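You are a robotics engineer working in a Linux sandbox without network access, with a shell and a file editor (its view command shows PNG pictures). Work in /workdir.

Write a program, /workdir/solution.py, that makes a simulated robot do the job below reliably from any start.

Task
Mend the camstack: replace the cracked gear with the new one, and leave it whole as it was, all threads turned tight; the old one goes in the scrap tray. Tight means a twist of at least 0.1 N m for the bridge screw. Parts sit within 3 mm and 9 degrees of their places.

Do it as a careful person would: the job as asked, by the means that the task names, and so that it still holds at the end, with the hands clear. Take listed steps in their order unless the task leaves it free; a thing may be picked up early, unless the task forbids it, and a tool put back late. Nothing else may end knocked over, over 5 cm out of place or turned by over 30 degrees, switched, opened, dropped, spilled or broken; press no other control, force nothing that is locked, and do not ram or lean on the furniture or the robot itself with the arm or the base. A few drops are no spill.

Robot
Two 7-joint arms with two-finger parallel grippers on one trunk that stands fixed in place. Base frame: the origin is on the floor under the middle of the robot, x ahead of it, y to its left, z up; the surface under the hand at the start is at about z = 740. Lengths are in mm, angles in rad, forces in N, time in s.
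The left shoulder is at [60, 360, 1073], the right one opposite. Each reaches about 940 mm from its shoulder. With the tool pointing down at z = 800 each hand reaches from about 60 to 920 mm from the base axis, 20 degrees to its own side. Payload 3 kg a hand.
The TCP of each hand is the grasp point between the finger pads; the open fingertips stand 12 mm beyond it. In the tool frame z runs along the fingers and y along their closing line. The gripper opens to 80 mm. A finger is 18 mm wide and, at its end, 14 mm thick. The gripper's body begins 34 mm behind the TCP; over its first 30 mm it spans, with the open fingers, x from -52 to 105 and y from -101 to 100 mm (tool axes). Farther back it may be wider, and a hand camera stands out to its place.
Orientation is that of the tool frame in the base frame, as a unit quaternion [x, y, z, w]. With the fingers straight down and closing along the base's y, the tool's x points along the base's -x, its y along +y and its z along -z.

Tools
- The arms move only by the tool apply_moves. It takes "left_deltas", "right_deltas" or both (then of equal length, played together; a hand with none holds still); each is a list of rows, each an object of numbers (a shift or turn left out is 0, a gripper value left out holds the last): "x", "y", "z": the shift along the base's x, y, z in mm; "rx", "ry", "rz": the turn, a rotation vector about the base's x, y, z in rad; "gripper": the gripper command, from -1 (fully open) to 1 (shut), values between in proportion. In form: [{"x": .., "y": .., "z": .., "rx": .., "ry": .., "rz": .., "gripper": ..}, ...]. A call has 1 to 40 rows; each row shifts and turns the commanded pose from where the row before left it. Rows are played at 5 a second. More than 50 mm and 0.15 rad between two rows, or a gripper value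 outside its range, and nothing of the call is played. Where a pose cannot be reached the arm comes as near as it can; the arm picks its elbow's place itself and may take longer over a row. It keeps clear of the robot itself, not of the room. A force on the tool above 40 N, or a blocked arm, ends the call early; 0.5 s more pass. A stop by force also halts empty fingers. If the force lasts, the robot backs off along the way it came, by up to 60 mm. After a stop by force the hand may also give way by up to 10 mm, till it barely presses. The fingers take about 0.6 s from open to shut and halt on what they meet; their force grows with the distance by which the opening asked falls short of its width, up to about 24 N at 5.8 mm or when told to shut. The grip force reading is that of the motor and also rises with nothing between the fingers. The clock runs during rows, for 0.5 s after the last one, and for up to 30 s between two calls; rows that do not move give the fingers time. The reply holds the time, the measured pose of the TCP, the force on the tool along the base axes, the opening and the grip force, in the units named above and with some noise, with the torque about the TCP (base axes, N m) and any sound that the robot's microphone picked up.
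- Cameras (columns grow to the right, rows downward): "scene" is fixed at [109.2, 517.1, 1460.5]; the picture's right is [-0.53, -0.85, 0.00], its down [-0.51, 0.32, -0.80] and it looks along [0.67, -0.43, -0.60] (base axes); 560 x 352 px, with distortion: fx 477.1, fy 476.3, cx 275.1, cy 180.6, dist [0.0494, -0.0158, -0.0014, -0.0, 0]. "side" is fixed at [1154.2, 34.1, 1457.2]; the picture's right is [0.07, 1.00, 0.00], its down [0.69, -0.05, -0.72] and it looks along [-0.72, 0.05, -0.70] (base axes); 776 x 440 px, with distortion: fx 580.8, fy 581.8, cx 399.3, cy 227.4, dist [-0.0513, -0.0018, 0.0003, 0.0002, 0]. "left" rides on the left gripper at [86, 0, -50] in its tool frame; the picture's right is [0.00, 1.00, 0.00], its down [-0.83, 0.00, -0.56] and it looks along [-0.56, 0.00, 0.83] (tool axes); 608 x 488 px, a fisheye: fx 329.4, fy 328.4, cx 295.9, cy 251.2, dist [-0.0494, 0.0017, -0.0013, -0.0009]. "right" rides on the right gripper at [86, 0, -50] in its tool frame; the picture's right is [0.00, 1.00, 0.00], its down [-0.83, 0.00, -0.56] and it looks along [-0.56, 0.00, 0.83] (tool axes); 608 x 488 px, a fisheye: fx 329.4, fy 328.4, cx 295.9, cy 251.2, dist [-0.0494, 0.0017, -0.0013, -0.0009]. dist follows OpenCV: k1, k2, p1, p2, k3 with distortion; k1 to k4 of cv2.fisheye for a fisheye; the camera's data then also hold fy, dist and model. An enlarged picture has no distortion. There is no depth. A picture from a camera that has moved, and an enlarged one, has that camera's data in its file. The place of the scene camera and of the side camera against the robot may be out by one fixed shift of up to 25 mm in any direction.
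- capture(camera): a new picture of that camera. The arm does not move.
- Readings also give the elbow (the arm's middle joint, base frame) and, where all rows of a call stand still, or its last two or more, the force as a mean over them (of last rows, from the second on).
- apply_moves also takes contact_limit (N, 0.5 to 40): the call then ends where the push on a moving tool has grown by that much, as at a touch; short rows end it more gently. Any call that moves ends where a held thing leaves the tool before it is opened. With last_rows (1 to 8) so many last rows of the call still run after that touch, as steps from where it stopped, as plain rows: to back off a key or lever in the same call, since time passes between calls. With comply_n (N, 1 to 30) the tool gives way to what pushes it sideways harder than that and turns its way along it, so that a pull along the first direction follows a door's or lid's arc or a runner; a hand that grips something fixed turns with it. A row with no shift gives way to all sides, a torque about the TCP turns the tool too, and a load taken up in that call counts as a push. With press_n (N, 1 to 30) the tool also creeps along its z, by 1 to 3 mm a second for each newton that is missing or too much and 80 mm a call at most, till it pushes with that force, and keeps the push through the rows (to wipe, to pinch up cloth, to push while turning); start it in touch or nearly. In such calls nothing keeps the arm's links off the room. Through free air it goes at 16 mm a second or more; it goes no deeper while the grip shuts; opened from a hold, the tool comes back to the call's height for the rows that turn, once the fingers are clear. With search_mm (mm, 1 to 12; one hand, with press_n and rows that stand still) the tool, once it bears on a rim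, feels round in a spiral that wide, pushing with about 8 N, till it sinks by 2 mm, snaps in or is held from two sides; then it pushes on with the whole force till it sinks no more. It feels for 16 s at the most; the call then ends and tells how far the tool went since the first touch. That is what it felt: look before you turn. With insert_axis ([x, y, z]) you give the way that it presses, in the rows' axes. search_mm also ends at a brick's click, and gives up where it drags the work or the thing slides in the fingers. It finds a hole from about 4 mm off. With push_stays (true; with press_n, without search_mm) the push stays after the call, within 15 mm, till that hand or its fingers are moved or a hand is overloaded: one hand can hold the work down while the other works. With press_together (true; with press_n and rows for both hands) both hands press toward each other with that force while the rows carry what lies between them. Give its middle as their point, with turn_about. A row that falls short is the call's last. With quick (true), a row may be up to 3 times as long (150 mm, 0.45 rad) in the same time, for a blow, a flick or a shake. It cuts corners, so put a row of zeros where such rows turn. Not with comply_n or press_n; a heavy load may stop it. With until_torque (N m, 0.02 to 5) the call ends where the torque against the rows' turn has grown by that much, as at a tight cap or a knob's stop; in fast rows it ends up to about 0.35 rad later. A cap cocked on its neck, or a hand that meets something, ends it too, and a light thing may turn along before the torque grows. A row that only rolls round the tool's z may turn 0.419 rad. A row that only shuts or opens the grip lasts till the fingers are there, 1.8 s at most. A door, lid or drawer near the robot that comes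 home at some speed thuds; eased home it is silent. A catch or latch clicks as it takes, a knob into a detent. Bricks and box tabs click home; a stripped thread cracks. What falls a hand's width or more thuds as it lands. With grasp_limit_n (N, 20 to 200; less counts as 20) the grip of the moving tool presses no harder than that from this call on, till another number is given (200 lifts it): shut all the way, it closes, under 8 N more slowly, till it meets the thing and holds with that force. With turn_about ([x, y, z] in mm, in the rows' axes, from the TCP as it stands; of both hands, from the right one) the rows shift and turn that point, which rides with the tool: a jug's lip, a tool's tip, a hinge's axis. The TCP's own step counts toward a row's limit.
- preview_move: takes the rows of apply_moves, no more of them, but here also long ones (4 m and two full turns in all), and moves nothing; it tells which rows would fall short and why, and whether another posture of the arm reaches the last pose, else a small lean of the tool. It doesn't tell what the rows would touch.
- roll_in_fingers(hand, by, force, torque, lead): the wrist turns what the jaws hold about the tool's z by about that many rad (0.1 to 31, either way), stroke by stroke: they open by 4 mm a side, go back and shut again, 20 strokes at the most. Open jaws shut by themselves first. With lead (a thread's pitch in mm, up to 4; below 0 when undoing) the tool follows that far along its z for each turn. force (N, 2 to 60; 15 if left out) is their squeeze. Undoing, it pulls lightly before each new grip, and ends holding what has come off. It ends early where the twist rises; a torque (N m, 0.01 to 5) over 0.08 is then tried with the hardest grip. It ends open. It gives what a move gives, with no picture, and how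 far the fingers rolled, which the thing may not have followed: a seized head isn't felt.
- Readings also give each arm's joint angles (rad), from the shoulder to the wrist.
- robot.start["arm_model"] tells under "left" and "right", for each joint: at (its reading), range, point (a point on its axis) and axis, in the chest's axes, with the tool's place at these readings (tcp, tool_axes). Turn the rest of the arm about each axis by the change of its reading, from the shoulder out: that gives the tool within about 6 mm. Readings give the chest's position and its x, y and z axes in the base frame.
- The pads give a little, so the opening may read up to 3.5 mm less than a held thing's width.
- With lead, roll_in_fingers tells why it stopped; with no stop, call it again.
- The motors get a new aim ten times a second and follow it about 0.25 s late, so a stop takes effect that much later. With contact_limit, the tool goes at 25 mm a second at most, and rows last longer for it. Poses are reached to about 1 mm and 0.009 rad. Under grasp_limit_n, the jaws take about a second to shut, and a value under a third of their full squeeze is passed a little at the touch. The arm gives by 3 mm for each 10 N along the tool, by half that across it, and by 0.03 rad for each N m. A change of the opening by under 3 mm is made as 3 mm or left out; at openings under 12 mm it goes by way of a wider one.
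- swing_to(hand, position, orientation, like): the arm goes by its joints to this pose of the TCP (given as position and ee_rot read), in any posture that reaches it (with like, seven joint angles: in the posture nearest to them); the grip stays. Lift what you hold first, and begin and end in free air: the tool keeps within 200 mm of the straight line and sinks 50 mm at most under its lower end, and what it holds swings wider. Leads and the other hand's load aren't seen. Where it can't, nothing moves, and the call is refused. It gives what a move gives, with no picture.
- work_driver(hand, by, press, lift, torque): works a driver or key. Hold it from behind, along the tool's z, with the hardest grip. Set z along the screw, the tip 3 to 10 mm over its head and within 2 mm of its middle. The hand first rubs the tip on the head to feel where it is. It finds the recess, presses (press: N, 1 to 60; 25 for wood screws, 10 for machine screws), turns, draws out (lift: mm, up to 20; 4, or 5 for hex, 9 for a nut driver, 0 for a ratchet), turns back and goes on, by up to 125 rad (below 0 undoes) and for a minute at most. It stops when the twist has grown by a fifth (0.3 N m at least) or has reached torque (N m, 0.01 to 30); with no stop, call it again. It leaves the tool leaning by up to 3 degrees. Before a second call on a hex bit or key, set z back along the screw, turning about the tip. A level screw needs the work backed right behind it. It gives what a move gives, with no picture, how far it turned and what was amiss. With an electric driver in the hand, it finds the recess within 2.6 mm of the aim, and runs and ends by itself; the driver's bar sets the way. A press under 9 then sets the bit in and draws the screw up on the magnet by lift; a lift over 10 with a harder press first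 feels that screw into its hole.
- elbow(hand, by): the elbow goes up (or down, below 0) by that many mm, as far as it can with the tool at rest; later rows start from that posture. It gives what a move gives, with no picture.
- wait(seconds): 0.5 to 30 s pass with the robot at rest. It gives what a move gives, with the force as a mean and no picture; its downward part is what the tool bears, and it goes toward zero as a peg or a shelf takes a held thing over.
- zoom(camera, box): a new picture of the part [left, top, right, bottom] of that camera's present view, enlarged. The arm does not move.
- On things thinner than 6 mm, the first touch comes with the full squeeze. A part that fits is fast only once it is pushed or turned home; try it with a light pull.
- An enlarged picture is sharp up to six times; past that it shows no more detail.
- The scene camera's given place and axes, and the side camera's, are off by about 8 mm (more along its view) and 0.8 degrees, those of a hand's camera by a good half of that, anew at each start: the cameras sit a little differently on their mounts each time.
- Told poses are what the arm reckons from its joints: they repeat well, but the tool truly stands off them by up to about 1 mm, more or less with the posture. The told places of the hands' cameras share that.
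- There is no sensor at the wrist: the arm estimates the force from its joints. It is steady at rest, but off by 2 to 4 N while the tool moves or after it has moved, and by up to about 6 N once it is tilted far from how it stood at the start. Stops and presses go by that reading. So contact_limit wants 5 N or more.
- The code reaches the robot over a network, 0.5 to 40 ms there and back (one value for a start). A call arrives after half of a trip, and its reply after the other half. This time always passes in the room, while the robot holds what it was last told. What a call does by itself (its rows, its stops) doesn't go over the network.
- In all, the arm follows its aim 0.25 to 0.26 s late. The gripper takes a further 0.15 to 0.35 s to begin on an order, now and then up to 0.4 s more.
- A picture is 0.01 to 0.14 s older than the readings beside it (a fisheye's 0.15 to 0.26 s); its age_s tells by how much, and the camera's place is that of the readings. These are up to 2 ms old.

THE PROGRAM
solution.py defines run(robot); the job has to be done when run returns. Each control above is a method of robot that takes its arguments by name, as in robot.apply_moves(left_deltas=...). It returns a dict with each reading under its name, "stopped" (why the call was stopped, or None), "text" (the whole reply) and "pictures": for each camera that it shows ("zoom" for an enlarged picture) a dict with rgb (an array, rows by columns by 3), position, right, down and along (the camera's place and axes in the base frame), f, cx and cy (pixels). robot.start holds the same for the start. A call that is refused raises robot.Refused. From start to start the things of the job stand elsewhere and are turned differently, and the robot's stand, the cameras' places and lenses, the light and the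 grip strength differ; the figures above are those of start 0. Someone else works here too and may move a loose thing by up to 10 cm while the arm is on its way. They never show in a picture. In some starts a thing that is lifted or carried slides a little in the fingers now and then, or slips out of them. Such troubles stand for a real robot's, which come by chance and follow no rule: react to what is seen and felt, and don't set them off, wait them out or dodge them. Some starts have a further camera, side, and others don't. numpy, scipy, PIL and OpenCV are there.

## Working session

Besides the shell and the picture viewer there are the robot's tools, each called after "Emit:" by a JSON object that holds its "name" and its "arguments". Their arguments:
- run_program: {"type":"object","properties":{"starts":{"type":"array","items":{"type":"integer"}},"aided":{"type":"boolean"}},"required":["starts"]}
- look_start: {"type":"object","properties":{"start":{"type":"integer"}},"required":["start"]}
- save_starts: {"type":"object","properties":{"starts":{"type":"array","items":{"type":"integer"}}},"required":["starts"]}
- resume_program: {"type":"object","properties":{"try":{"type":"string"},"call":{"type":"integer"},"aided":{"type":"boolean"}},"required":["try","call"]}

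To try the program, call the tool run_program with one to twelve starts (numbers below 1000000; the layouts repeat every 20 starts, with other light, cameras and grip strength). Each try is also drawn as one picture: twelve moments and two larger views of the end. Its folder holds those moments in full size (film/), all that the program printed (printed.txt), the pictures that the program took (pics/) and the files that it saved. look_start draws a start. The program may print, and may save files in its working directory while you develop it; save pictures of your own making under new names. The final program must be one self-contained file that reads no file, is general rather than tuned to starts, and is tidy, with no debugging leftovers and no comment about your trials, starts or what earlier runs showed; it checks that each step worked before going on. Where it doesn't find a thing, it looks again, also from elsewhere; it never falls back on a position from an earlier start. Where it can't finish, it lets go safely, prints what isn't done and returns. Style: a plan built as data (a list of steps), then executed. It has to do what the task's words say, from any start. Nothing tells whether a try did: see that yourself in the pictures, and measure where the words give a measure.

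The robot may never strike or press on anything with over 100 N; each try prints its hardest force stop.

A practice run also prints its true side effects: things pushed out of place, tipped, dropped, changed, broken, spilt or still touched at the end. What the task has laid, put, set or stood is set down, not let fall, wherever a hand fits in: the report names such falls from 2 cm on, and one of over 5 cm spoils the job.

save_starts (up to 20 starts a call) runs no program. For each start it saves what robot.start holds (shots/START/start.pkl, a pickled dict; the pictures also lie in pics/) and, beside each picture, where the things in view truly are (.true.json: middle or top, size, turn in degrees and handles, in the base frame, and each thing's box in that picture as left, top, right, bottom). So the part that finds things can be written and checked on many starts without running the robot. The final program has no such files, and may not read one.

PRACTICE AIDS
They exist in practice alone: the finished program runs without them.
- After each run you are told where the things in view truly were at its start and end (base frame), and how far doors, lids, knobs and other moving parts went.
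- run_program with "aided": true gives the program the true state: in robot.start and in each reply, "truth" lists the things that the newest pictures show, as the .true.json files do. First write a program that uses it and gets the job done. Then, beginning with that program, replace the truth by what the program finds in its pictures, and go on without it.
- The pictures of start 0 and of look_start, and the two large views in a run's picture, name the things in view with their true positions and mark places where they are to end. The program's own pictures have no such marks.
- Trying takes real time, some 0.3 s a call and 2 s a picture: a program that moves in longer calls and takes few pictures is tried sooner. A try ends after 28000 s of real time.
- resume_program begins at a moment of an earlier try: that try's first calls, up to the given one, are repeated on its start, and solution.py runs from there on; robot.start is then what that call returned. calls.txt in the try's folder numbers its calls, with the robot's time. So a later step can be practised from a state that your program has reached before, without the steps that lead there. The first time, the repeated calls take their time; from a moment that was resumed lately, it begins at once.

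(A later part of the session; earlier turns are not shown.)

```bash
cd /workdir; ls; wc -l src/*; cat dev/mk.sh; ls dev
```

```text
dev
pics
runs
shots
solution.py
src
start0
v
   94 src/a_head.py
  226 src/b_shapes.py
  199 src/c_view.py
  181 src/d_hand.py
  306 src/e_worker.py
  413 src/f_job.py
 1419 total
#!/bin/bash
# mk.sh [clean | extra.py ...] : build solution.py
cd /workdir
if [ "$1" = clean ]; then cat src/*.py > solution.py; else cat src/*.py dev/dbg.py "$@" > solution.py; fi
python3 -m pyflakes solution.py 2>/dev/null | head; python3 -c "
import os; os.chdir('/tmp'); exec(open('/workdir/solution.py').read())"
collect.py
dbg.py
ed.py
kin.py
lib0.py
mk.sh
mont.py
off.py
p.py
p2.py
res.py
s.py
scr.py
src_024
t1.py
t10.py
t11.py
t12.py
t13.py
t14.py
t15.py
t16.py
t17.py
t18.py
t19.py
t2.py
t20.py
t21.py
t22.py
t23.py
t24.py
t3.py
t4.py
t5.py
t6.py
t7.py
t8.py
t9.py
x.py
x1.py
x2.py
```

```bash
cd /workdir; cat src/a* src/b*
```

```text
"""Mend the camstack: swap its cracked gear for the new one and screw it together again.

The left hand does the assembly and turns the screws. The right hand fetches the
screwdriver and moves whatever lies beyond the left hand's reach. Things are found by
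matching their edges in the pictures of the hand cameras, which are first calibrated on the
finger pads and the camstack. Lengths are in mm, angles in rad, and a pose is a 4 x 4 matrix.
"""
from dataclasses import dataclass, field, replace
from functools import cached_property
from itertools import product
from math import atan2, ceil, cos, hypot, pi, radians, sin

import cv2
import numpy as np
from scipy.optimize import least_squares
from scipy.spatial.transform import Rotation


class Failed(Exception):
    """A step could not be done."""


# ---------------------------------------------------------------- geometry

UP = np.array([0.0, 0.0, 1.0])
FINGERS_DOWN = np.diag([-1.0, 1.0, -1.0, 1.0])


def pose(position=(0, 0, 0), turn=(0, 0, 0)):
    """The pose with this position and rotation vector."""
    result = np.eye(4)
    result[:3, :3] = Rotation.from_rotvec(turn).as_matrix()
    result[:3, 3] = position
    return result


def flat_pose(position, yaw=0.0):
    return pose(position, (0, 0, yaw))


def tool_pose(position, yaw, lean=(0, 0)):
    """Fingers down, turned by yaw, then leaning along the level vector lean by its length."""
    return pose(position, (lean[1], -lean[0], 0)) @ flat_pose((0, 0, 0), yaw) @ FINGERS_DOWN


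def yaw_and_lean(tool):
    """The inverse of tool_pose."""
    along = tool[:3, 2]
    level = hypot(along[0], along[1])
    lean = along[:2] * atan2(level, -along[2]) / max(level, 1e-9)
    return yaw_of(pose(turn=(-lean[1], lean[0], 0)) @ tool @ FINGERS_DOWN), lean


def yaw_of(frame):
    return atan2(frame[1, 0], frame[0, 0])


def inverse(frame):
    return np.linalg.inv(frame)


def carry(frame, points):
    """Points given in a frame, in the axes that the frame is given in."""
    return np.asarray(points, float) @ frame[:3, :3].T + frame[:3, 3]


def shifted(frame, by):
    return pose(by) @ frame


def at_height(frame, z):
    return shifted(frame, UP * (z - frame[2, 3]))


def turn_between(first, second):
    return Rotation.from_matrix(second[:3, :3] @ first[:3, :3].T).as_rotvec()


def heading(angle):
    return np.array([cos(angle), sin(angle)])


def wrap(angle, period=2 * pi):
    return (angle + period / 2) % period - period / 2


def norm(vectors):
    return np.linalg.norm(vectors, axis=-1)


def unit(vectors):
    return vectors / np.maximum(norm(vectors), 1e-9)[..., None]


# ---------------------------------------------------------------- what the things look like

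# Colours as logarithms against the mat's: (red - green, blue - green), and a range of brightness.
COLOURS = {
    "mat": ((-0.01, 0.0), (-0.6, 0.3)),
    "white": ((-0.02, 0.09), (-0.25, 0.6)),
    "steel": ((-0.06, 0.12), (-0.9, 0.3)),
    "black": ((0.0, 0.07), (-2.5, -0.75)),
    "teal": ((-0.22, 0.19), (-1.4, -0.4)),
    "red": ((0.6, 0.09), (-1.6, 0.0)),
    "orange": ((0.28, -0.25), (-1.2, 0.2)),
    "yellow": ((0.1, -0.55), (-1.0, 0.2)),
    "green": ((-0.35, -0.15), (-1.4, 0.0)),
    "blue": ((-0.22, 0.58), (-1.4, 0.0)),
    "wood": ((0.33, -0.1), (-1.4, -0.4)),
}
ALWAYS, NEAR_SIDE, FAR_SIDE = 0, 1, -1


@dataclass(eq=False)
class Shape:
    """A thing in its own frame.

    Each row of edges holds a point, the edge's direction, and the side from which it is seen (or
    zeros). Each row of profile holds x, radius and direction of a body that is round about the x
    axis. patches are points of known colour and solids are boxes (low corner, high corner).
    """
    name: str
    edges: np.ndarray
    patches: dict
    solids: list
    grain: float                # the smallest detail that can be trusted
    period: float = 2 * pi      # it looks the same when turned by this
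    yaw_step: float = 0.17      # its colours tell its yaw to about this
    profile: np.ndarray = None
    lying: np.ndarray = field(default_factory=pose)   # its pose on the table
    mounted: object = None      # the shape that shows of it on the shaft
    tip: tuple = (0, 0, 0)      # the point of it that is aimed when it is held from behind,
    tip_shape: object = None    # and what then shows there, about that point in the tool's axes

    @property
    def corners(self):
        return np.array([(x, y, z) for low, high in self.solids
                         for x in (low[0], high[0]) for y in (low[1], high[1]) for z in (low[2], high[2])], float)

    def seen_from(self, eye):
        """The points and directions of the edges that show to an eye in the thing's frame."""
        edges = self.edges if self.profile is None else np.vstack([self.edges, contour(self.profile, eye)])
        points, along, facing = np.split(edges, 3, axis=1)
        rays = eye - points
        seen = (facing * rays).sum(axis=1) >= 0
        for low, high in self.solids:
            ends = np.array([np.add(low, 1.0) - points, np.subtract(high, 1.0) - points]) / (rays + 1e-9)
            enters, leaves = ends.min(axis=0).max(axis=1), ends.max(axis=0).min(axis=1)
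            seen &= (enters > leaves) | (enters < 0)
        return points[seen], along[seen]


def contour(profile, eye):
    """Edge rows for the outline that a round body shows to an eye."""
    x, radius, dx, dr = np.split(profile, 4, axis=1)
    axis, toward = np.array([1.0, 0, 0]), unit(eye * (0, 1, 1))
    cosine = (radius + dr / dx * (eye[0] - x)) / (eye @ toward)
    sine = np.sqrt(np.maximum(1 - cosine ** 2, 0))
    rows = []
    for side in (1, -1):
        outward = cosine * toward + side * sine * np.cross(axis, toward)
        points = x * axis + radius * outward
        along = unit(np.cross(dx * outward - dr * axis, eye - points))
        rows.append(np.c_[points, along, 0 * points][sine[:, 0] > 0])
    return np.vstack(rows)


def spread(corners, spacing):
    """Evenly spaced points along an open polyline, with its direction at each."""
    corners = np.array(corners, float)
    sides = np.diff(corners, axis=0)
    run = np.r_[0, np.cumsum(norm(sides))]
    count = max(1, round(run[-1] / spacing))
    stations = (np.arange(count) + 0.5) * run[-1] / count
    side = np.searchsorted(run, stations) - 1
    return corners[side] + unit(sides[side]) * (stations - run[side])[:, None], unit(sides[side])


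def line(corners, spacing, seen=ALWAYS):
    """Edge rows of a polyline that runs anticlockwise round the thing."""
    points, along = spread(corners, spacing)
    return np.c_[points, along, seen * np.cross(along, UP)]


def both_sides(corners, spacing):
    """Edge rows of a polyline and of its mirror image in y."""
    return np.vstack([line(np.multiply(corners, (1, side, 1)), spacing) for side in (1, -1)])


def turned(corners, spacing):
    """Profile rows of a polyline of (x, radius)."""
    points = spread(corners, spacing)[0]
    return np.c_[points, unit(np.gradient(points, axis=0))]


def band(x, radius, spacing):
    """Edge rows of a border between two colours that runs round the x axis."""
    rows = line(ring(radius, x), spacing, NEAR_SIDE)
    return np.roll(rows.reshape(-1, 3, 3), 1, axis=2).reshape(-1, 9)


def rectangle(x, y, z):
    """A closed polyline round the ranges x and y; a single number stands for plus and minus."""
    (x0, x1), (y0, y1) = [v if isinstance(v, tuple) else (-v, v) for v in (x, y)]
    return [(x0, y0, z), (x1, y0, z), (x1, y1, z), (x0, y1, z), (x0, y0, z)]


def ring(radius, z, count=48):
    """A closed polyline; radius is a number or a function of the angle."""
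    angles = np.linspace(0, 2 * pi, count + 1)
    radii = radius(angles) if callable(radius) else radius
    return np.c_[radii * np.cos(angles), radii * np.sin(angles), np.full(count + 1, z)]


def box(x, y, z):
    return tuple(zip(*[v if isinstance(v, tuple) else (-v, v) for v in (x, y, z)]))


def lobes(count, top, foot, inner, outer, phase=0.0):
    """The radius of a toothed disc; top and foot are a tooth's half widths in degrees."""
    return lambda angles: np.interp(np.degrees(abs(wrap(angles - radians(phase), 2 * pi / count))),
                                    (top, foot), (outer, inner))


def disc(name, colour, radius, height, straight=True):
    """A cam or gear with its chamfered square hole. Only straight flanks show a clear lower rim."""
    rim = line(ring(radius, height, 720), 0.9)
    edges = [rim, line(rectangle(6.25, 6.25, height), 0.6), line(rectangle(5.3, 5.3, height - 1), 0.6, FAR_SIDE)]
    if straight:
        edges.append(line(ring(radius, HUB_HEIGHT, 720), 0.9, NEAR_SIDE))
    patches = {colour: np.vstack([ring(19, height, 10)[1:], ring(10.5, height, 4)[1:]]), "mat": ring(42, 0, 12)[1:]}
    shape = Shape(name, np.vstack(edges), patches, [box(26, 26, (0, height))], 0.3, pi / 2, pi / 2)
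    return replace(shape, mounted=replace(shape, edges=rim))


CAM_HEIGHT, GEAR_HEIGHT, HUB_HEIGHT = 11.0, 14.0, 3.0
CAMS = [disc("blue cam", "blue", lambda a: 23.2 + 1.8 * np.cos(8 * a), CAM_HEIGHT),
        disc("green cam", "green", lobes(4, 6.5, 17.5, 21.4, 25), CAM_HEIGHT),
        disc("yellow cam", "yellow", lambda a: 21.4 + 3.6 * abs(np.cos(2 * a)), CAM_HEIGHT),
        disc("red cam", "red", lobes(12, 4.9, 10.1, 21.4, 25), CAM_HEIGHT)]
NEW_GEAR, OLD_GEAR = [disc(name, colour, lobes(32, 1.4, 4.2, 23.2, 26, 4.2), GEAR_HEIGHT, straight=False)
                      for name, colour in (("new gear", "white"), ("cracked gear", "orange"))]

# In the camstack's frame x points away from its label, y along the bridge, z up from the table.
GEAR_SEAT, BRIDGE_SEAT, BRIDGE_HEIGHT, SCREW_Y, HEAD_HEIGHT = 24.0, 83.0, 8.0, 52.0, 4.0
BRIDGE_TOP = BRIDGE_SEAT + BRIDGE_HEIGHT
SHOULDER = 82.0   # here the square shaft ends in a round pin


def bridge_edges(z):
    return np.vstack([line(rectangle(11, 64, z + BRIDGE_HEIGHT), 2), line(rectangle(11, 64, z), 3, NEAR_SIDE),
                      line(ring(4, z + BRIDGE_HEIGHT), 1)])


CAMSTACK = Shape("camstack",
                 np.vstack([line(rectangle(50, 85, 6.6), 4, FAR_SIDE), line(rectangle(50, 85, 1.5), 4, NEAR_SIDE),
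                            line(rectangle((-47.7, -36.3), 45.1, 8.4), 2), bridge_edges(BRIDGE_SEAT)]),
                 {"teal": [(x, y, 6) for x in (-38, 0, 38) for y in (-77, 77)] + [(-38, y, 6) for y in (-58, 58)],
                  "mat": [(-58, y, 0) for y in (-70, -25, 25, 70)] + [(x, y, 0) for x in (-32, 32) for y in (-96, 96)],
                  "blue": [(x, 0, 82) for x in (-17, 17)]},
                 [box(50, 85, (0, 7)), box(13, 106, (0, 6)), box(33, 70, (0, GEAR_SEAT)),
                  box(25, 25, (0, BRIDGE_SEAT)), box(11, 64, (0, BRIDGE_TOP))], 0.5)
BRIDGE = Shape("bridge", bridge_edges(0),
               {"steel": [(x, y, 8) for x in (-6, 6) for y in (-59, -36, -15, 15, 36, 59)],
                "mat": [(x, y, 0) for x in (-23, 23) for y in (-50, 0, 50)] + [(0, -76, 0), (0, 76, 0)]},
               [box(11, 64, (0, BRIDGE_HEIGHT))], 0.4, pi)

# The fronts of the wide open finger pads, in the tool frame.
PADS = Shape("finger pads", np.vstack([both_sides([(9, 41.5, 9.3), (9, 52, 9.3)], 0.3),
                                       both_sides([(9, 49.1, 8.3), (9, 49.1, -7.7)], 0.3),
                                       both_sides([(9, 43, -8.7), (9, 48, -8.7)], 0.6)]),
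             {}, [box((-9, 9), y, 9) for y in ((-52, -41), (41, 52))], 0.3)

# The screwdriver points along its x axis, and lies on its handle with the tip down.
DRIVER_END = 102.0
HANDLE = [(-102, 2), (-101, 7.5), (-98, 12), (-93, 15), (-86, 16), (-48, 16), (-38, 15.3), (-23, 12.5), (-16, 12),
          (-7, 12.8), (-2, 11.8), (0.6, 9), (1.5, 4)]
BIT = Shape("bit", np.vstack([both_sides([(0, 2.9, -10), (0, 2.9, -4.2), (0, 2.5, -3), (0, 0.6, -0.3)], 0.3),
                              both_sides([(2.6, 0, -3), (0.7, 0.55, -0.4)], 0.3),
                              both_sides([(0, 2.9, -30), (0, 2.9, -16)], 2), line(ring(2.9, -16), 0.35, NEAR_SIDE)]),
            {}, [box(2, 2, (-30, -4))], 0.2)
DRIVER = Shape("screwdriver", np.vstack([band(-23.3, 12.5, 2), band(88, 2.8, 1.5)]),
               {"black": [(x, y, 8) for x in (-75, -55, -35) for y in (-5, 5)],
                "red": [(x, y, 6) for x in (-96, -15, -5) for y in (-5, 5)],
                "mat": [(x, y, -15) for x in (-75, -10, 30) for y in (-32, 32)]},
               [box((-102, 1.5), 17, 16), box((1.5, 102), 3, 3)], 1.0, yaw_step=0.12,
               profile=np.vstack([turned(HANDLE, 1.8), turned([(10, 2.8), (88, 2.8)], 8),
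                                  turned([(88, 2.8), (97.5, 2.8), (100, 2), (102, 0.3)], 1.5)]),
               lying=pose((0, 0, 13.5), (0, 0.07, 0)), tip=(DRIVER_END, 0, 0), tip_shape=BIT)

# A screw stands on its tip, and of a standing one only the head shows.
SCREW_LENGTH, PITCH = 17.0, 1.0
HELD_SCREW = Shape("held screw", np.vstack([line(ring(4.5, -17), 0.5), line(ring(5.5, -12.9), 0.6, NEAR_SIDE),
                                            both_sides([(0, 3, -9), (0, 3, -0.7)], 0.5),
                                            line(ring(3, -0.7), 0.3, NEAR_SIDE)]),
                   {}, [box(4.6, 4.6, (-17, -13)), box(2, 2, (-13, 0))], 0.2)
SCREWS = [Shape(name, np.vstack([line(ring(4.5, 17), 0.4), line(ring(5.5, 12.9), 0.6, NEAR_SIDE)]),
                {}, [box(4.6, 4.6, (0, SCREW_LENGTH))], 0.2, tip_shape=HELD_SCREW)
          for name in ("left screw", "right screw")]

TRAY_FLOOR, TRAY_RIM = 4.0, 28.0
TRAY = Shape("scrap tray", np.vstack([line(rectangle(55, 50, TRAY_RIM - 1), 4, FAR_SIDE),
                                      line(rectangle(52, 47, TRAY_RIM - 1), 4, NEAR_SIDE)]),
             {"red": spread(rectangle(47, 42, TRAY_RIM), 22)[0], "mat": spread(rectangle(72, 67, 10), 35)[0]},
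             [box(55, 50, (0, 2))] + [box(55, y, (0, TRAY_RIM)) for y in ((-50, -47), (47, 50))]
             + [box(x, 50, (0, TRAY_RIM)) for x in ((-55, -52), (52, 55))], 1.2, pi, pi)
BLOCK_HEIGHT, BLOCK_HOLE = 11.0, 20.0
BLOCK = Shape("screw block", np.vstack([line(rectangle(40, 20, BLOCK_HEIGHT), 2), line(rectangle(40, 20, 0), 2, NEAR_SIDE),
                                        *[line(ring(3.5, BLOCK_HEIGHT) + (x, 0, 0), 1.5) for x in (-BLOCK_HOLE, BLOCK_HOLE)]]),
              {"wood": spread(rectangle(33, 13, 11), 20)[0], "mat": spread(rectangle(53, 33, 5), 30)[0]},
              [box(40, 20, (0, BLOCK_HEIGHT))], 0.5, pi)

# The leaflet stands on its lower edge and leans back along its x axis.
LEAFLET = Shape("leaflet", line([(100, 210, 198), (0, 210, 0), (0, -210, 0), (100, -210, 198)], 8),
                {"white": [(6, y, 12) for y in range(-195, 196, 39)]
                          + [(z / 2, y, z) for y in (-202, 202) for z in (30, 60, 90)],
                 "mat": [(-9, y, 0) for y in range(-195, 196, 39)] + [(x, y, 0) for x in (5, 30) for y in (-222, 222)]},
                [box((z / 2 - 5, 193), 212, (z, z + 22)) for z in range(0, 264, 22)], 2.0, yaw_step=0.07)
```

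```bash
cd /workdir; cat src/c* src/d*
```

```text
# ---------------------------------------------------------------- pictures

def told_pose(picture):
    """The pose that a picture's data give for its camera."""
    axes = np.column_stack([picture[name] for name in ("right", "down", "along")])
    return pose(picture["position"], Rotation.from_matrix(axes).as_rotvec())


@dataclass
class View:
    """A hand camera's picture, the tool's pose when it was taken, and the camera's pose in the tool frame."""
    picture: dict
    tool: np.ndarray
    mount: np.ndarray

    @property
    def rgb(self):
        return self.picture["rgb"]

    @cached_property
    def camera(self):
        return self.tool @ self.mount

    @property
    def eye(self):
        return self.camera[:3, 3]

    def project(self, points):
        """The pixels (column, row) of points in the base frame."""
        local = (np.asarray(points, float) - self.eye) @ self.camera[:3, :3]
        lens = self.picture
        if lens.get("model") == "fisheye":
            radius = np.maximum(norm(local[..., :2]), 1e-9)
            angle = np.minimum(np.arctan2(radius, local[..., 2]), 1.4)
            scale = angle * np.polyval([*lens["dist"][::-1], 1], angle ** 2) / radius
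        else:
            scale = 1 / np.maximum(local[..., 2], 1e-3)
        focal = np.array([lens["f"], lens.get("fy", lens["f"])])
        return local[..., :2] * scale[..., None] * focal + [lens["cx"], lens["cy"]]


def logarithm(rgb):
    return np.log(rgb.astype(np.float32) + 8)


def blurred(image, sigma):
    return cv2.GaussianBlur(image, (0, 0), sigma)


def sample(image, pixels, outside=0.0):
    """The image's values at an array of pixels with two leading axes."""
    return cv2.remap(image, pixels.astype(np.float32), None, cv2.INTER_LINEAR, borderValue=(outside,) * 4)


def grid(xs, ys, z):
    return np.stack(np.broadcast_arrays(np.asarray(xs)[:, None], np.asarray(ys)[None, :], z), axis=-1)


def likeness(view, mat, colour):
    """For each pixel, from 0 to 1, how well it has the named colour; mat is the mat's own."""
    tint, (darkest, brightest) = COLOURS[colour]
    image = blurred(logarithm(view.rgb), 1.0) - mat
    chroma, light = image[..., ::2] - image[..., 1:2], image.mean(axis=2)
    tint = np.array(tint, np.float32)
    strength = np.clip(chroma @ tint / (tint @ tint), 0.8, 1.8)
    miss = norm(chroma - strength[..., None] * tint) / (0.045 + 0.15 * norm(tint))
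    return np.exp(-miss ** 2 - ((light - np.clip(light, darkest, brightest)) / 0.15) ** 2).astype(np.float32)


def colour_score(view, maps, shape, yaw, places):
    """How well the shape's patches agree with the picture at each place of a grid."""
    score = 1.0
    for colour, points in shape.patches.items():
        points = carry(flat_pose((0, 0, 0), yaw) @ shape.lying, points)
        score = score * np.mean([sample(maps[colour], view.project(places + point)) for point in points], axis=0)
    return score ** (1 / len(shape.patches))


def candidates(view, mat, shape, places, yaws, count=3):
    """The poses on a grid of places at which the colours fit best, with their scores."""
    maps = {colour: likeness(view, mat, colour) for colour in shape.patches}
    scores = np.array([blurred(colour_score(view, maps, shape, yaw, places), 0.7) for yaw in yaws])
    found = []
    for _ in range(count):
        turn, i, j = np.unravel_index(scores.argmax(), scores.shape)
        found.append((float(scores[turn, i, j]), flat_pose(places[i, j], yaws[turn]) @ shape.lying))
        scores[:, norm(places - places[i, j]) < 40] = 0
    return found


def edge_field(view, sigma):
    """Each pixel's edge direction as a doubled angle, of length near 1 on a clear edge."""
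    image = blurred(logarithm(view.rgb), sigma)
    slope = (cv2.Sobel(image, -1, 1, 0) + 1j * cv2.Sobel(image, -1, 0, 1)) * sigma / 8
    edges = (slope ** 2).sum(axis=2) / ((abs(slope) ** 2).sum(axis=2) + 0.025 ** 2)
    return np.dstack([edges.real, edges.imag]).astype(np.float32)


def outline(view, shape, place):
    """The shape's visible edge points in its own frame, their pixels, and the edges' normals there."""
    points, along = shape.seen_from(carry(inverse(place), view.eye))
    pixels = view.project(carry(place, points))
    normals = unit(view.project(carry(place, points + 0.1 * along)) - pixels) @ [[0, 1], [-1, 0]]
    return points, pixels, normals


def pixels_per_mm(view, place):
    return view.picture["f"] / norm(place[:3, 3] - view.eye)


def edge_score(edges, pixels, normals):
    doubled = np.c_[normals[:, 0] ** 2 - normals[:, 1] ** 2, 2 * normals[:, 0] * normals[:, 1]]
    return np.einsum("ijk,jk->i", sample(edges, pixels), doubled) / len(normals)


def support(view, shape, place):
    """From 0 to 1, how much of the shape's outline the picture shows at this pose."""
    _, pixels, normals = outline(view, shape, place)
    edges = edge_field(view, max(1.2, 0.7 * shape.grain * pixels_per_mm(view, place)))
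    return float(edge_score(edges, pixels[None], normals)[0])


def search(view, shape, guess, reach, swing, axes=np.eye(3)[:2]):
    """The pose within reach (along two axes) and swing (about z) of guess whose edges fit best."""
    cell = max(2 * shape.grain, reach / 25)
    edges = edge_field(view, max(1.2, 0.6 * cell * pixels_per_mm(view, guess)))
    steps = np.arange(-ceil(reach / cell), ceil(reach / cell) + 1) * cell
    shifts = grid(steps, steps, 0)[..., :2].reshape(-1, 2) @ axes
    count = ceil(swing * abs(shape.corners[:, :2]).max() / cell / 1.3)
    best = (-1.0, guess)
    for yaw in np.linspace(-swing, swing, 2 * count + 1):
        place = guess @ flat_pose((0, 0, 0), yaw)
        points, _, normals = outline(view, shape, place)
        scores = edge_score(edges, view.project(carry(place, points) + shifts[:, None]), normals)
        if scores.max() > best[0]:
            best = (scores.max(), shifted(place, shifts[scores.argmax()]))
    return best[1]


def nearest_edges(view, shape, place, reach):
    """For each edge point of the shape, the clearest edge within reach along its normal."""
    points, pixels, normals = outline(view, shape, place)
    scale = pixels_per_mm(view, place)
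    image = blurred(logarithm(view.rgb), max(1.0, 0.15 * reach * scale))
    offsets = np.linspace(-1, 1, 41) * max(reach * scale, 3.0)
    across = pixels[:, None] + offsets[:, None] * normals[:, None]
    slope = norm(sample(image, across + normals[:, None], np.nan) - sample(image, across - normals[:, None], np.nan))
    slope = np.nan_to_num(slope)
    inner = slope[:, 1:-1]
    peaks = (inner > slope[:, :-2]) & (inner >= slope[:, 2:])
    worth = peaks * np.sqrt(inner) * np.exp(-(offsets[1:-1] / offsets[-1]) ** 2)
    index, rows = worth.argmax(axis=1) + 1, np.arange(len(points))
    before, peak, after = (slope[rows, index + k] for k in (-1, 0, 1))
    fine = np.clip((after - before) / (4 * peak - 2 * before - 2 * after + 1e-9), -0.5, 0.5)
    targets = pixels + (offsets[index] + fine * (offsets[1] - offsets[0]))[:, None] * normals
    weights = (worth.max(axis=1) > 0) * peak / (peak + 0.06) / scale
    return points, targets, normals * weights[:, None]


def fit(sightings, limits, reach):
    """The numbers, each of about its limit at most, with which the shapes' edges fit the pictures'.

    sightings turns the numbers into a list of (view, shape, pose). reach is how far the edges may
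    be off at first, in grains.
    """
    def misses(values):
        scaled = np.concatenate([((view.project(carry(place, points)) - targets) * normals).sum(axis=1) / shape.grain
                                 for (view, shape, place), (points, targets, normals)
                                 in zip(sightings(values * limits), matches)]) / (0.3 * width)
        return np.r_[np.sign(scaled) * np.sqrt(np.log1p(scaled ** 2)), values]

    values = np.zeros(len(limits))
    for width in np.geomspace(reach, 1.5, 3 + round(reach / 3)):
        matches = [nearest_edges(view, shape, place, width * shape.grain)
                   for view, shape, place in sightings(values * limits)]
        values = least_squares(misses, values, method="lm", max_nfev=200).x
    return values * limits


FLAT = (20, 20, 0, 0, 0, 0.3)


def step_pose(steps):
    return pose(steps[:3], steps[3:6])


def refine(view, shape, guess, freedom=FLAT):
    """The pose whose edges fit best; freedom says how far each shift and turn of guess may be off."""
    return guess @ step_pose(fit(lambda steps: [(view, shape, guess @ step_pose(steps))], freedom, 4))


def calibration(views, guess):
    """The camstack's pose and the camera's mount, from pictures that show the camstack and the finger pads."""
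    def sightings(steps):
        moved = [replace(view, mount=view.mount @ step_pose(steps[6:])) for view in views]
        return [(view, CAMSTACK, guess @ step_pose(steps)) for view in moved] + [(view, PADS, view.tool) for view in moved]

    view, _, place = sightings(fit(sightings, (*FLAT, 3, 3, 3, 0.01, 0.01, 0.01), 8))[0]
    return place, view.mount
# ---------------------------------------------------------------- the hands

FINGERTIP = 12.3     # beyond the TCP
PALM = 34.0          # behind the TCP
WRIST_BACK = 207.0   # the wrist's centre lies this far behind the TCP ...
WRIST_SIDE = 88.0    # ... and this far beside the tool's axis
ARM_LENGTH = 716.0   # from the shoulder to the wrist's centre, just short of full stretch
YAW_RANGE = radians(155)

HAND_BODY = np.vstack([spread(outline, 12)[0] for outline in (
    rectangle(30, 100, -PALM), rectangle(15, 80, -PALM), rectangle(32, 102, -65), rectangle(32, 102, -95),
    rectangle((-52, 0), 20, -45), rectangle((0, 100), 18, -PALM - 3), rectangle((0, 107), 20, -65),
    ring(58, -130), ring(58, -170), ring(58, -210), ring(58, -260))])


def fingers(opening):
    """Points on the edges of both fingers, in the tool frame."""
    side = spread([(0, FINGERTIP), (14, FINGERTIP), (15, -6), (26, -20), (27, -PALM)], 5)[0]
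    return np.array([(x, sign * (opening / 2 + y), z) for x in (-9, 9) for sign in (-1, 1)
                     for y, z in [(0, FINGERTIP), (14, FINGERTIP), *side]])


class Hand:
    """One arm with its gripper and camera, and what it holds."""

    def __init__(self, robot, name, readings):
        self.robot, self.name, self.readings = robot, name, readings
        self.side = 1 if name == "left" else -1
        self.shoulder = np.add(readings["chest position"], (60, 360 * self.side, 0))
        self.lens = robot.start["pictures"][name]
        self.mount = inverse(self.tool) @ told_pose(self.lens)
        self.load = None     # the shape in the fingers,
        self.grip = None     # how it was taken,
        self.held = None     # and its pose in the tool frame

    @property
    def tool(self):
        turn = Rotation.from_quat(self.readings[self.name + "_ee_rot"]).as_rotvec()
        return pose(self.readings[self.name + "_position"], turn)

    @property
    def width(self):
        return self.readings[self.name + "_grip_width"]

    @property
    def tip(self):
        """The tip of the load, in the tool frame."""
        return carry(self.held, self.load.tip)

    @property
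    def hull(self):
        """Points all over the hand and its load, in the tool frame."""
        load = [carry(self.held, self.load.corners)] if self.load else []
        return np.vstack([HAND_BODY, fingers(self.width), *load])

    def bearing(self, position):
        """The direction from the shoulder to a place."""
        return atan2(position[1] - self.shoulder[1], position[0] - self.shoulder[0])

    def easy_yaw(self, position):
        """The yaw at which the wrist is in the middle of its range."""
        return self.bearing(position) - self.side * pi / 4

    def wrist_angle(self, tool):
        return wrap(yaw_and_lean(tool)[0] - self.easy_yaw(tool[:3, 3]))

    def spare_reach(self, tool):
        wrist = carry(inverse(tool), self.shoulder) + UP * WRIST_BACK
        return ARM_LENGTH - hypot(norm(wrist[:2]) - WRIST_SIDE, wrist[2])

    def reaches(self, tool):
        return self.spare_reach(tool) >= 0 and abs(self.wrist_angle(tool)) <= YAW_RANGE

    def aimed(self, point, probe=(0, 0, 0), turn=0.0):
        """The pose that brings a point of the tool, probe, to point, as upright as the reach allows."""
        for lean in np.arange(0, 0.5, 0.005):
            tool = tool_pose((0, 0, 0), self.easy_yaw(point) + turn, lean * heading(self.bearing(point)))
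            tool = shifted(tool, point - carry(tool, probe))
            if self.spare_reach(tool) >= 0:
                break
        return tool

    def path(self, start, goal, step=45.0):
        """Poses along the straight line; the wrist turns the way that keeps it in its range."""
        ends = [np.r_[tool[:3, 3], self.easy_yaw(tool[:3, 3]) + self.wrist_angle(tool), yaw_and_lean(tool)[1]]
                for tool in (start, goal)]
        change = ends[1] - ends[0]
        count = max(1, ceil(norm(change[:3]) / step), ceil((abs(change[3]) + norm(change[4:])) / 0.14))
        return [tool_pose(p[:3], p[3], p[4:]) for p in np.linspace(*ends, count + 1)]

    def call(self, control, **arguments):
        reply = getattr(self.robot, control)(**arguments)
        self.readings.update(reply)
        return reply

    def play(self, rows, **options):
        return self.call("apply_moves", **{self.name + "_deltas": rows}, **options)

    def move(self, goal, step=45.0, opening=None, touch=None):
        """Go to goal. With touch (N), stop at a contact. Tells whether the hand got there."""
        path = self.path(self.tool, goal, step)
        rows = [dict(zip(("x", "y", "z", "rx", "ry", "rz"), map(float, (*(b - a)[:3, 3], *turn_between(a, b)))))
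                for a, b in zip(path, path[1:])] + ([] if touch else [{}])
        if opening is not None:
            rows[0]["gripper"] = 1 - opening / 40
        for first in range(0, len(rows), 40):
            if self.play(rows[first:first + 40], **({"contact_limit": touch} if touch else {}))["stopped"]:
                return False
        return norm((self.tool - goal)[:3, 3]) < 6 and norm(turn_between(goal, self.tool)) < 0.05

    def unwind(self):
        """Roll the wrist back to the middle of its range, the way it came."""
        turn = self.tool[:3, 2] * self.side * (self.readings[self.name + "_joint angles"][6] + pi / 4)
        self.play([dict(zip(("rx", "ry", "rz"), map(float, turn / 10)))] * 10 + [{}])

    def open_to(self, opening):
        self.play([{"gripper": 1 - opening / 40}, {}])

    def capture(self):
        return View(self.call("capture", camera=self.name)["pictures"][self.name], self.tool, self.mount)

    def zoom(self, points, margin):
        """An enlarged picture of the points and of margin (mm) around them."""
        whole = View(self.lens, self.tool, self.mount)
        pixels = whole.project(points)
        low, high = pixels.min(axis=0), pixels.max(axis=0)
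        half = (high - low).max() / 2 + margin * self.lens["f"] / norm(points - whole.eye).min()
        if half > 200:
            return self.capture()
        half = max(half, 30)
        centre = np.clip((low + high) / 2, half, np.array(self.lens["rgb"].shape[1::-1]) - half)
        box = [int(v) for v in (*(centre - half), *(centre + half))]
        return View(self.call("zoom", camera=self.name, box=box)["pictures"]["zoom"], self.tool, self.mount)


# ---------------------------------------------------------------- ways to take the things

@dataclass(eq=False)
class Grip:
    """The tool's pose in a thing's frame, what the fingers read on it, and how wide they open for it."""
    tool: np.ndarray
    width: float
    opening: float


def side_grips(height, yaws, pitches, width, opening):
    """Grips on a flat thing. A pitch raises the camera's side, and the fingertips stay off the table."""
    return [Grip(flat_pose((0, 0, 1.8 + FINGERTIP * cos(pitch) + 9 * sin(pitch) if pitch else height), yaw)
                 @ pose(turn=(0, pitch, 0)) @ FINGERS_DOWN, width, opening)
            for pitch in np.radians(pitches) for yaw in np.radians(yaws)]


def driver_grips(xs, yaws, rolls, width, opening):
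    """Grips across the lying screwdriver, drawn back till the fingertips stay off the table."""
    grips = []
    for roll, x, yaw in product(np.radians(rolls), xs, np.radians(yaws)):
        tool = pose((x, 0, 0), (roll, 0, 0)) @ flat_pose((0, 0, 0), yaw) @ FINGERS_DOWN
        lowest = carry(DRIVER.lying @ tool, fingers(opening))[:, 2].min()
        grips.append(Grip(tool @ pose((0, 0, min(0, lowest - 1.2) / cos(roll))), width, opening))
    return grips


def grip_from_behind(height, width):
    """Takes a part that lies too deep on the shaft for the palm: leaning, between the two posts."""
    return Grip(tool_pose((-7, 0, height), pi, (radians(40), 0)), width, width + 4.2)


GEAR_WIDTH, CAM_WIDTH, BRIDGE_WIDTH = 50.8, 48.7, 21.7
ALL_ROUND = range(0, 360, 15)
SHAFT_GRIPS = driver_grips([20], [0], [0], 5, 24) + driver_grips([20], [0], [6, -6, 12, -12, 17, -17], 5, 18)
WORKING_GRIP = Grip(pose((PALM - DRIVER_END, 0, 0), (0, pi / 2, 0)), 33, 54)
SCREW_GRIP = Grip(pose(UP * (SCREW_LENGTH + 6.5)) @ FINGERS_DOWN, 9.5, 20)
FITTING_GRIPS = {NEW_GEAR: side_grips(19.5, ALL_ROUND, [0], GEAR_WIDTH, 64),
                 BRIDGE: side_grips(14.2, [-90], [0], BRIDGE_WIDTH, 38),
                 **{cam: side_grips(14.2, [-90], [0], CAM_WIDTH, 62) for cam in CAMS}}
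ANY_GRIPS = {DRIVER: SHAFT_GRIPS + driver_grips([-55, -72], [0, 180], [0, 8, -8, 16, -16, 21, -21, 25, -25], 33, 44),
             BRIDGE: side_grips(14.2, [-90, 90], [0, 15, 30], BRIDGE_WIDTH, 38),
             **{gear: side_grips(19.5, ALL_ROUND, range(0, 41, 5), GEAR_WIDTH, 64) for gear in (NEW_GEAR, OLD_GEAR)},
             **{cam: side_grips(14.2, range(0, 360, 90), [0, 15, 30], CAM_WIDTH, 62) for cam in CAMS}}
```

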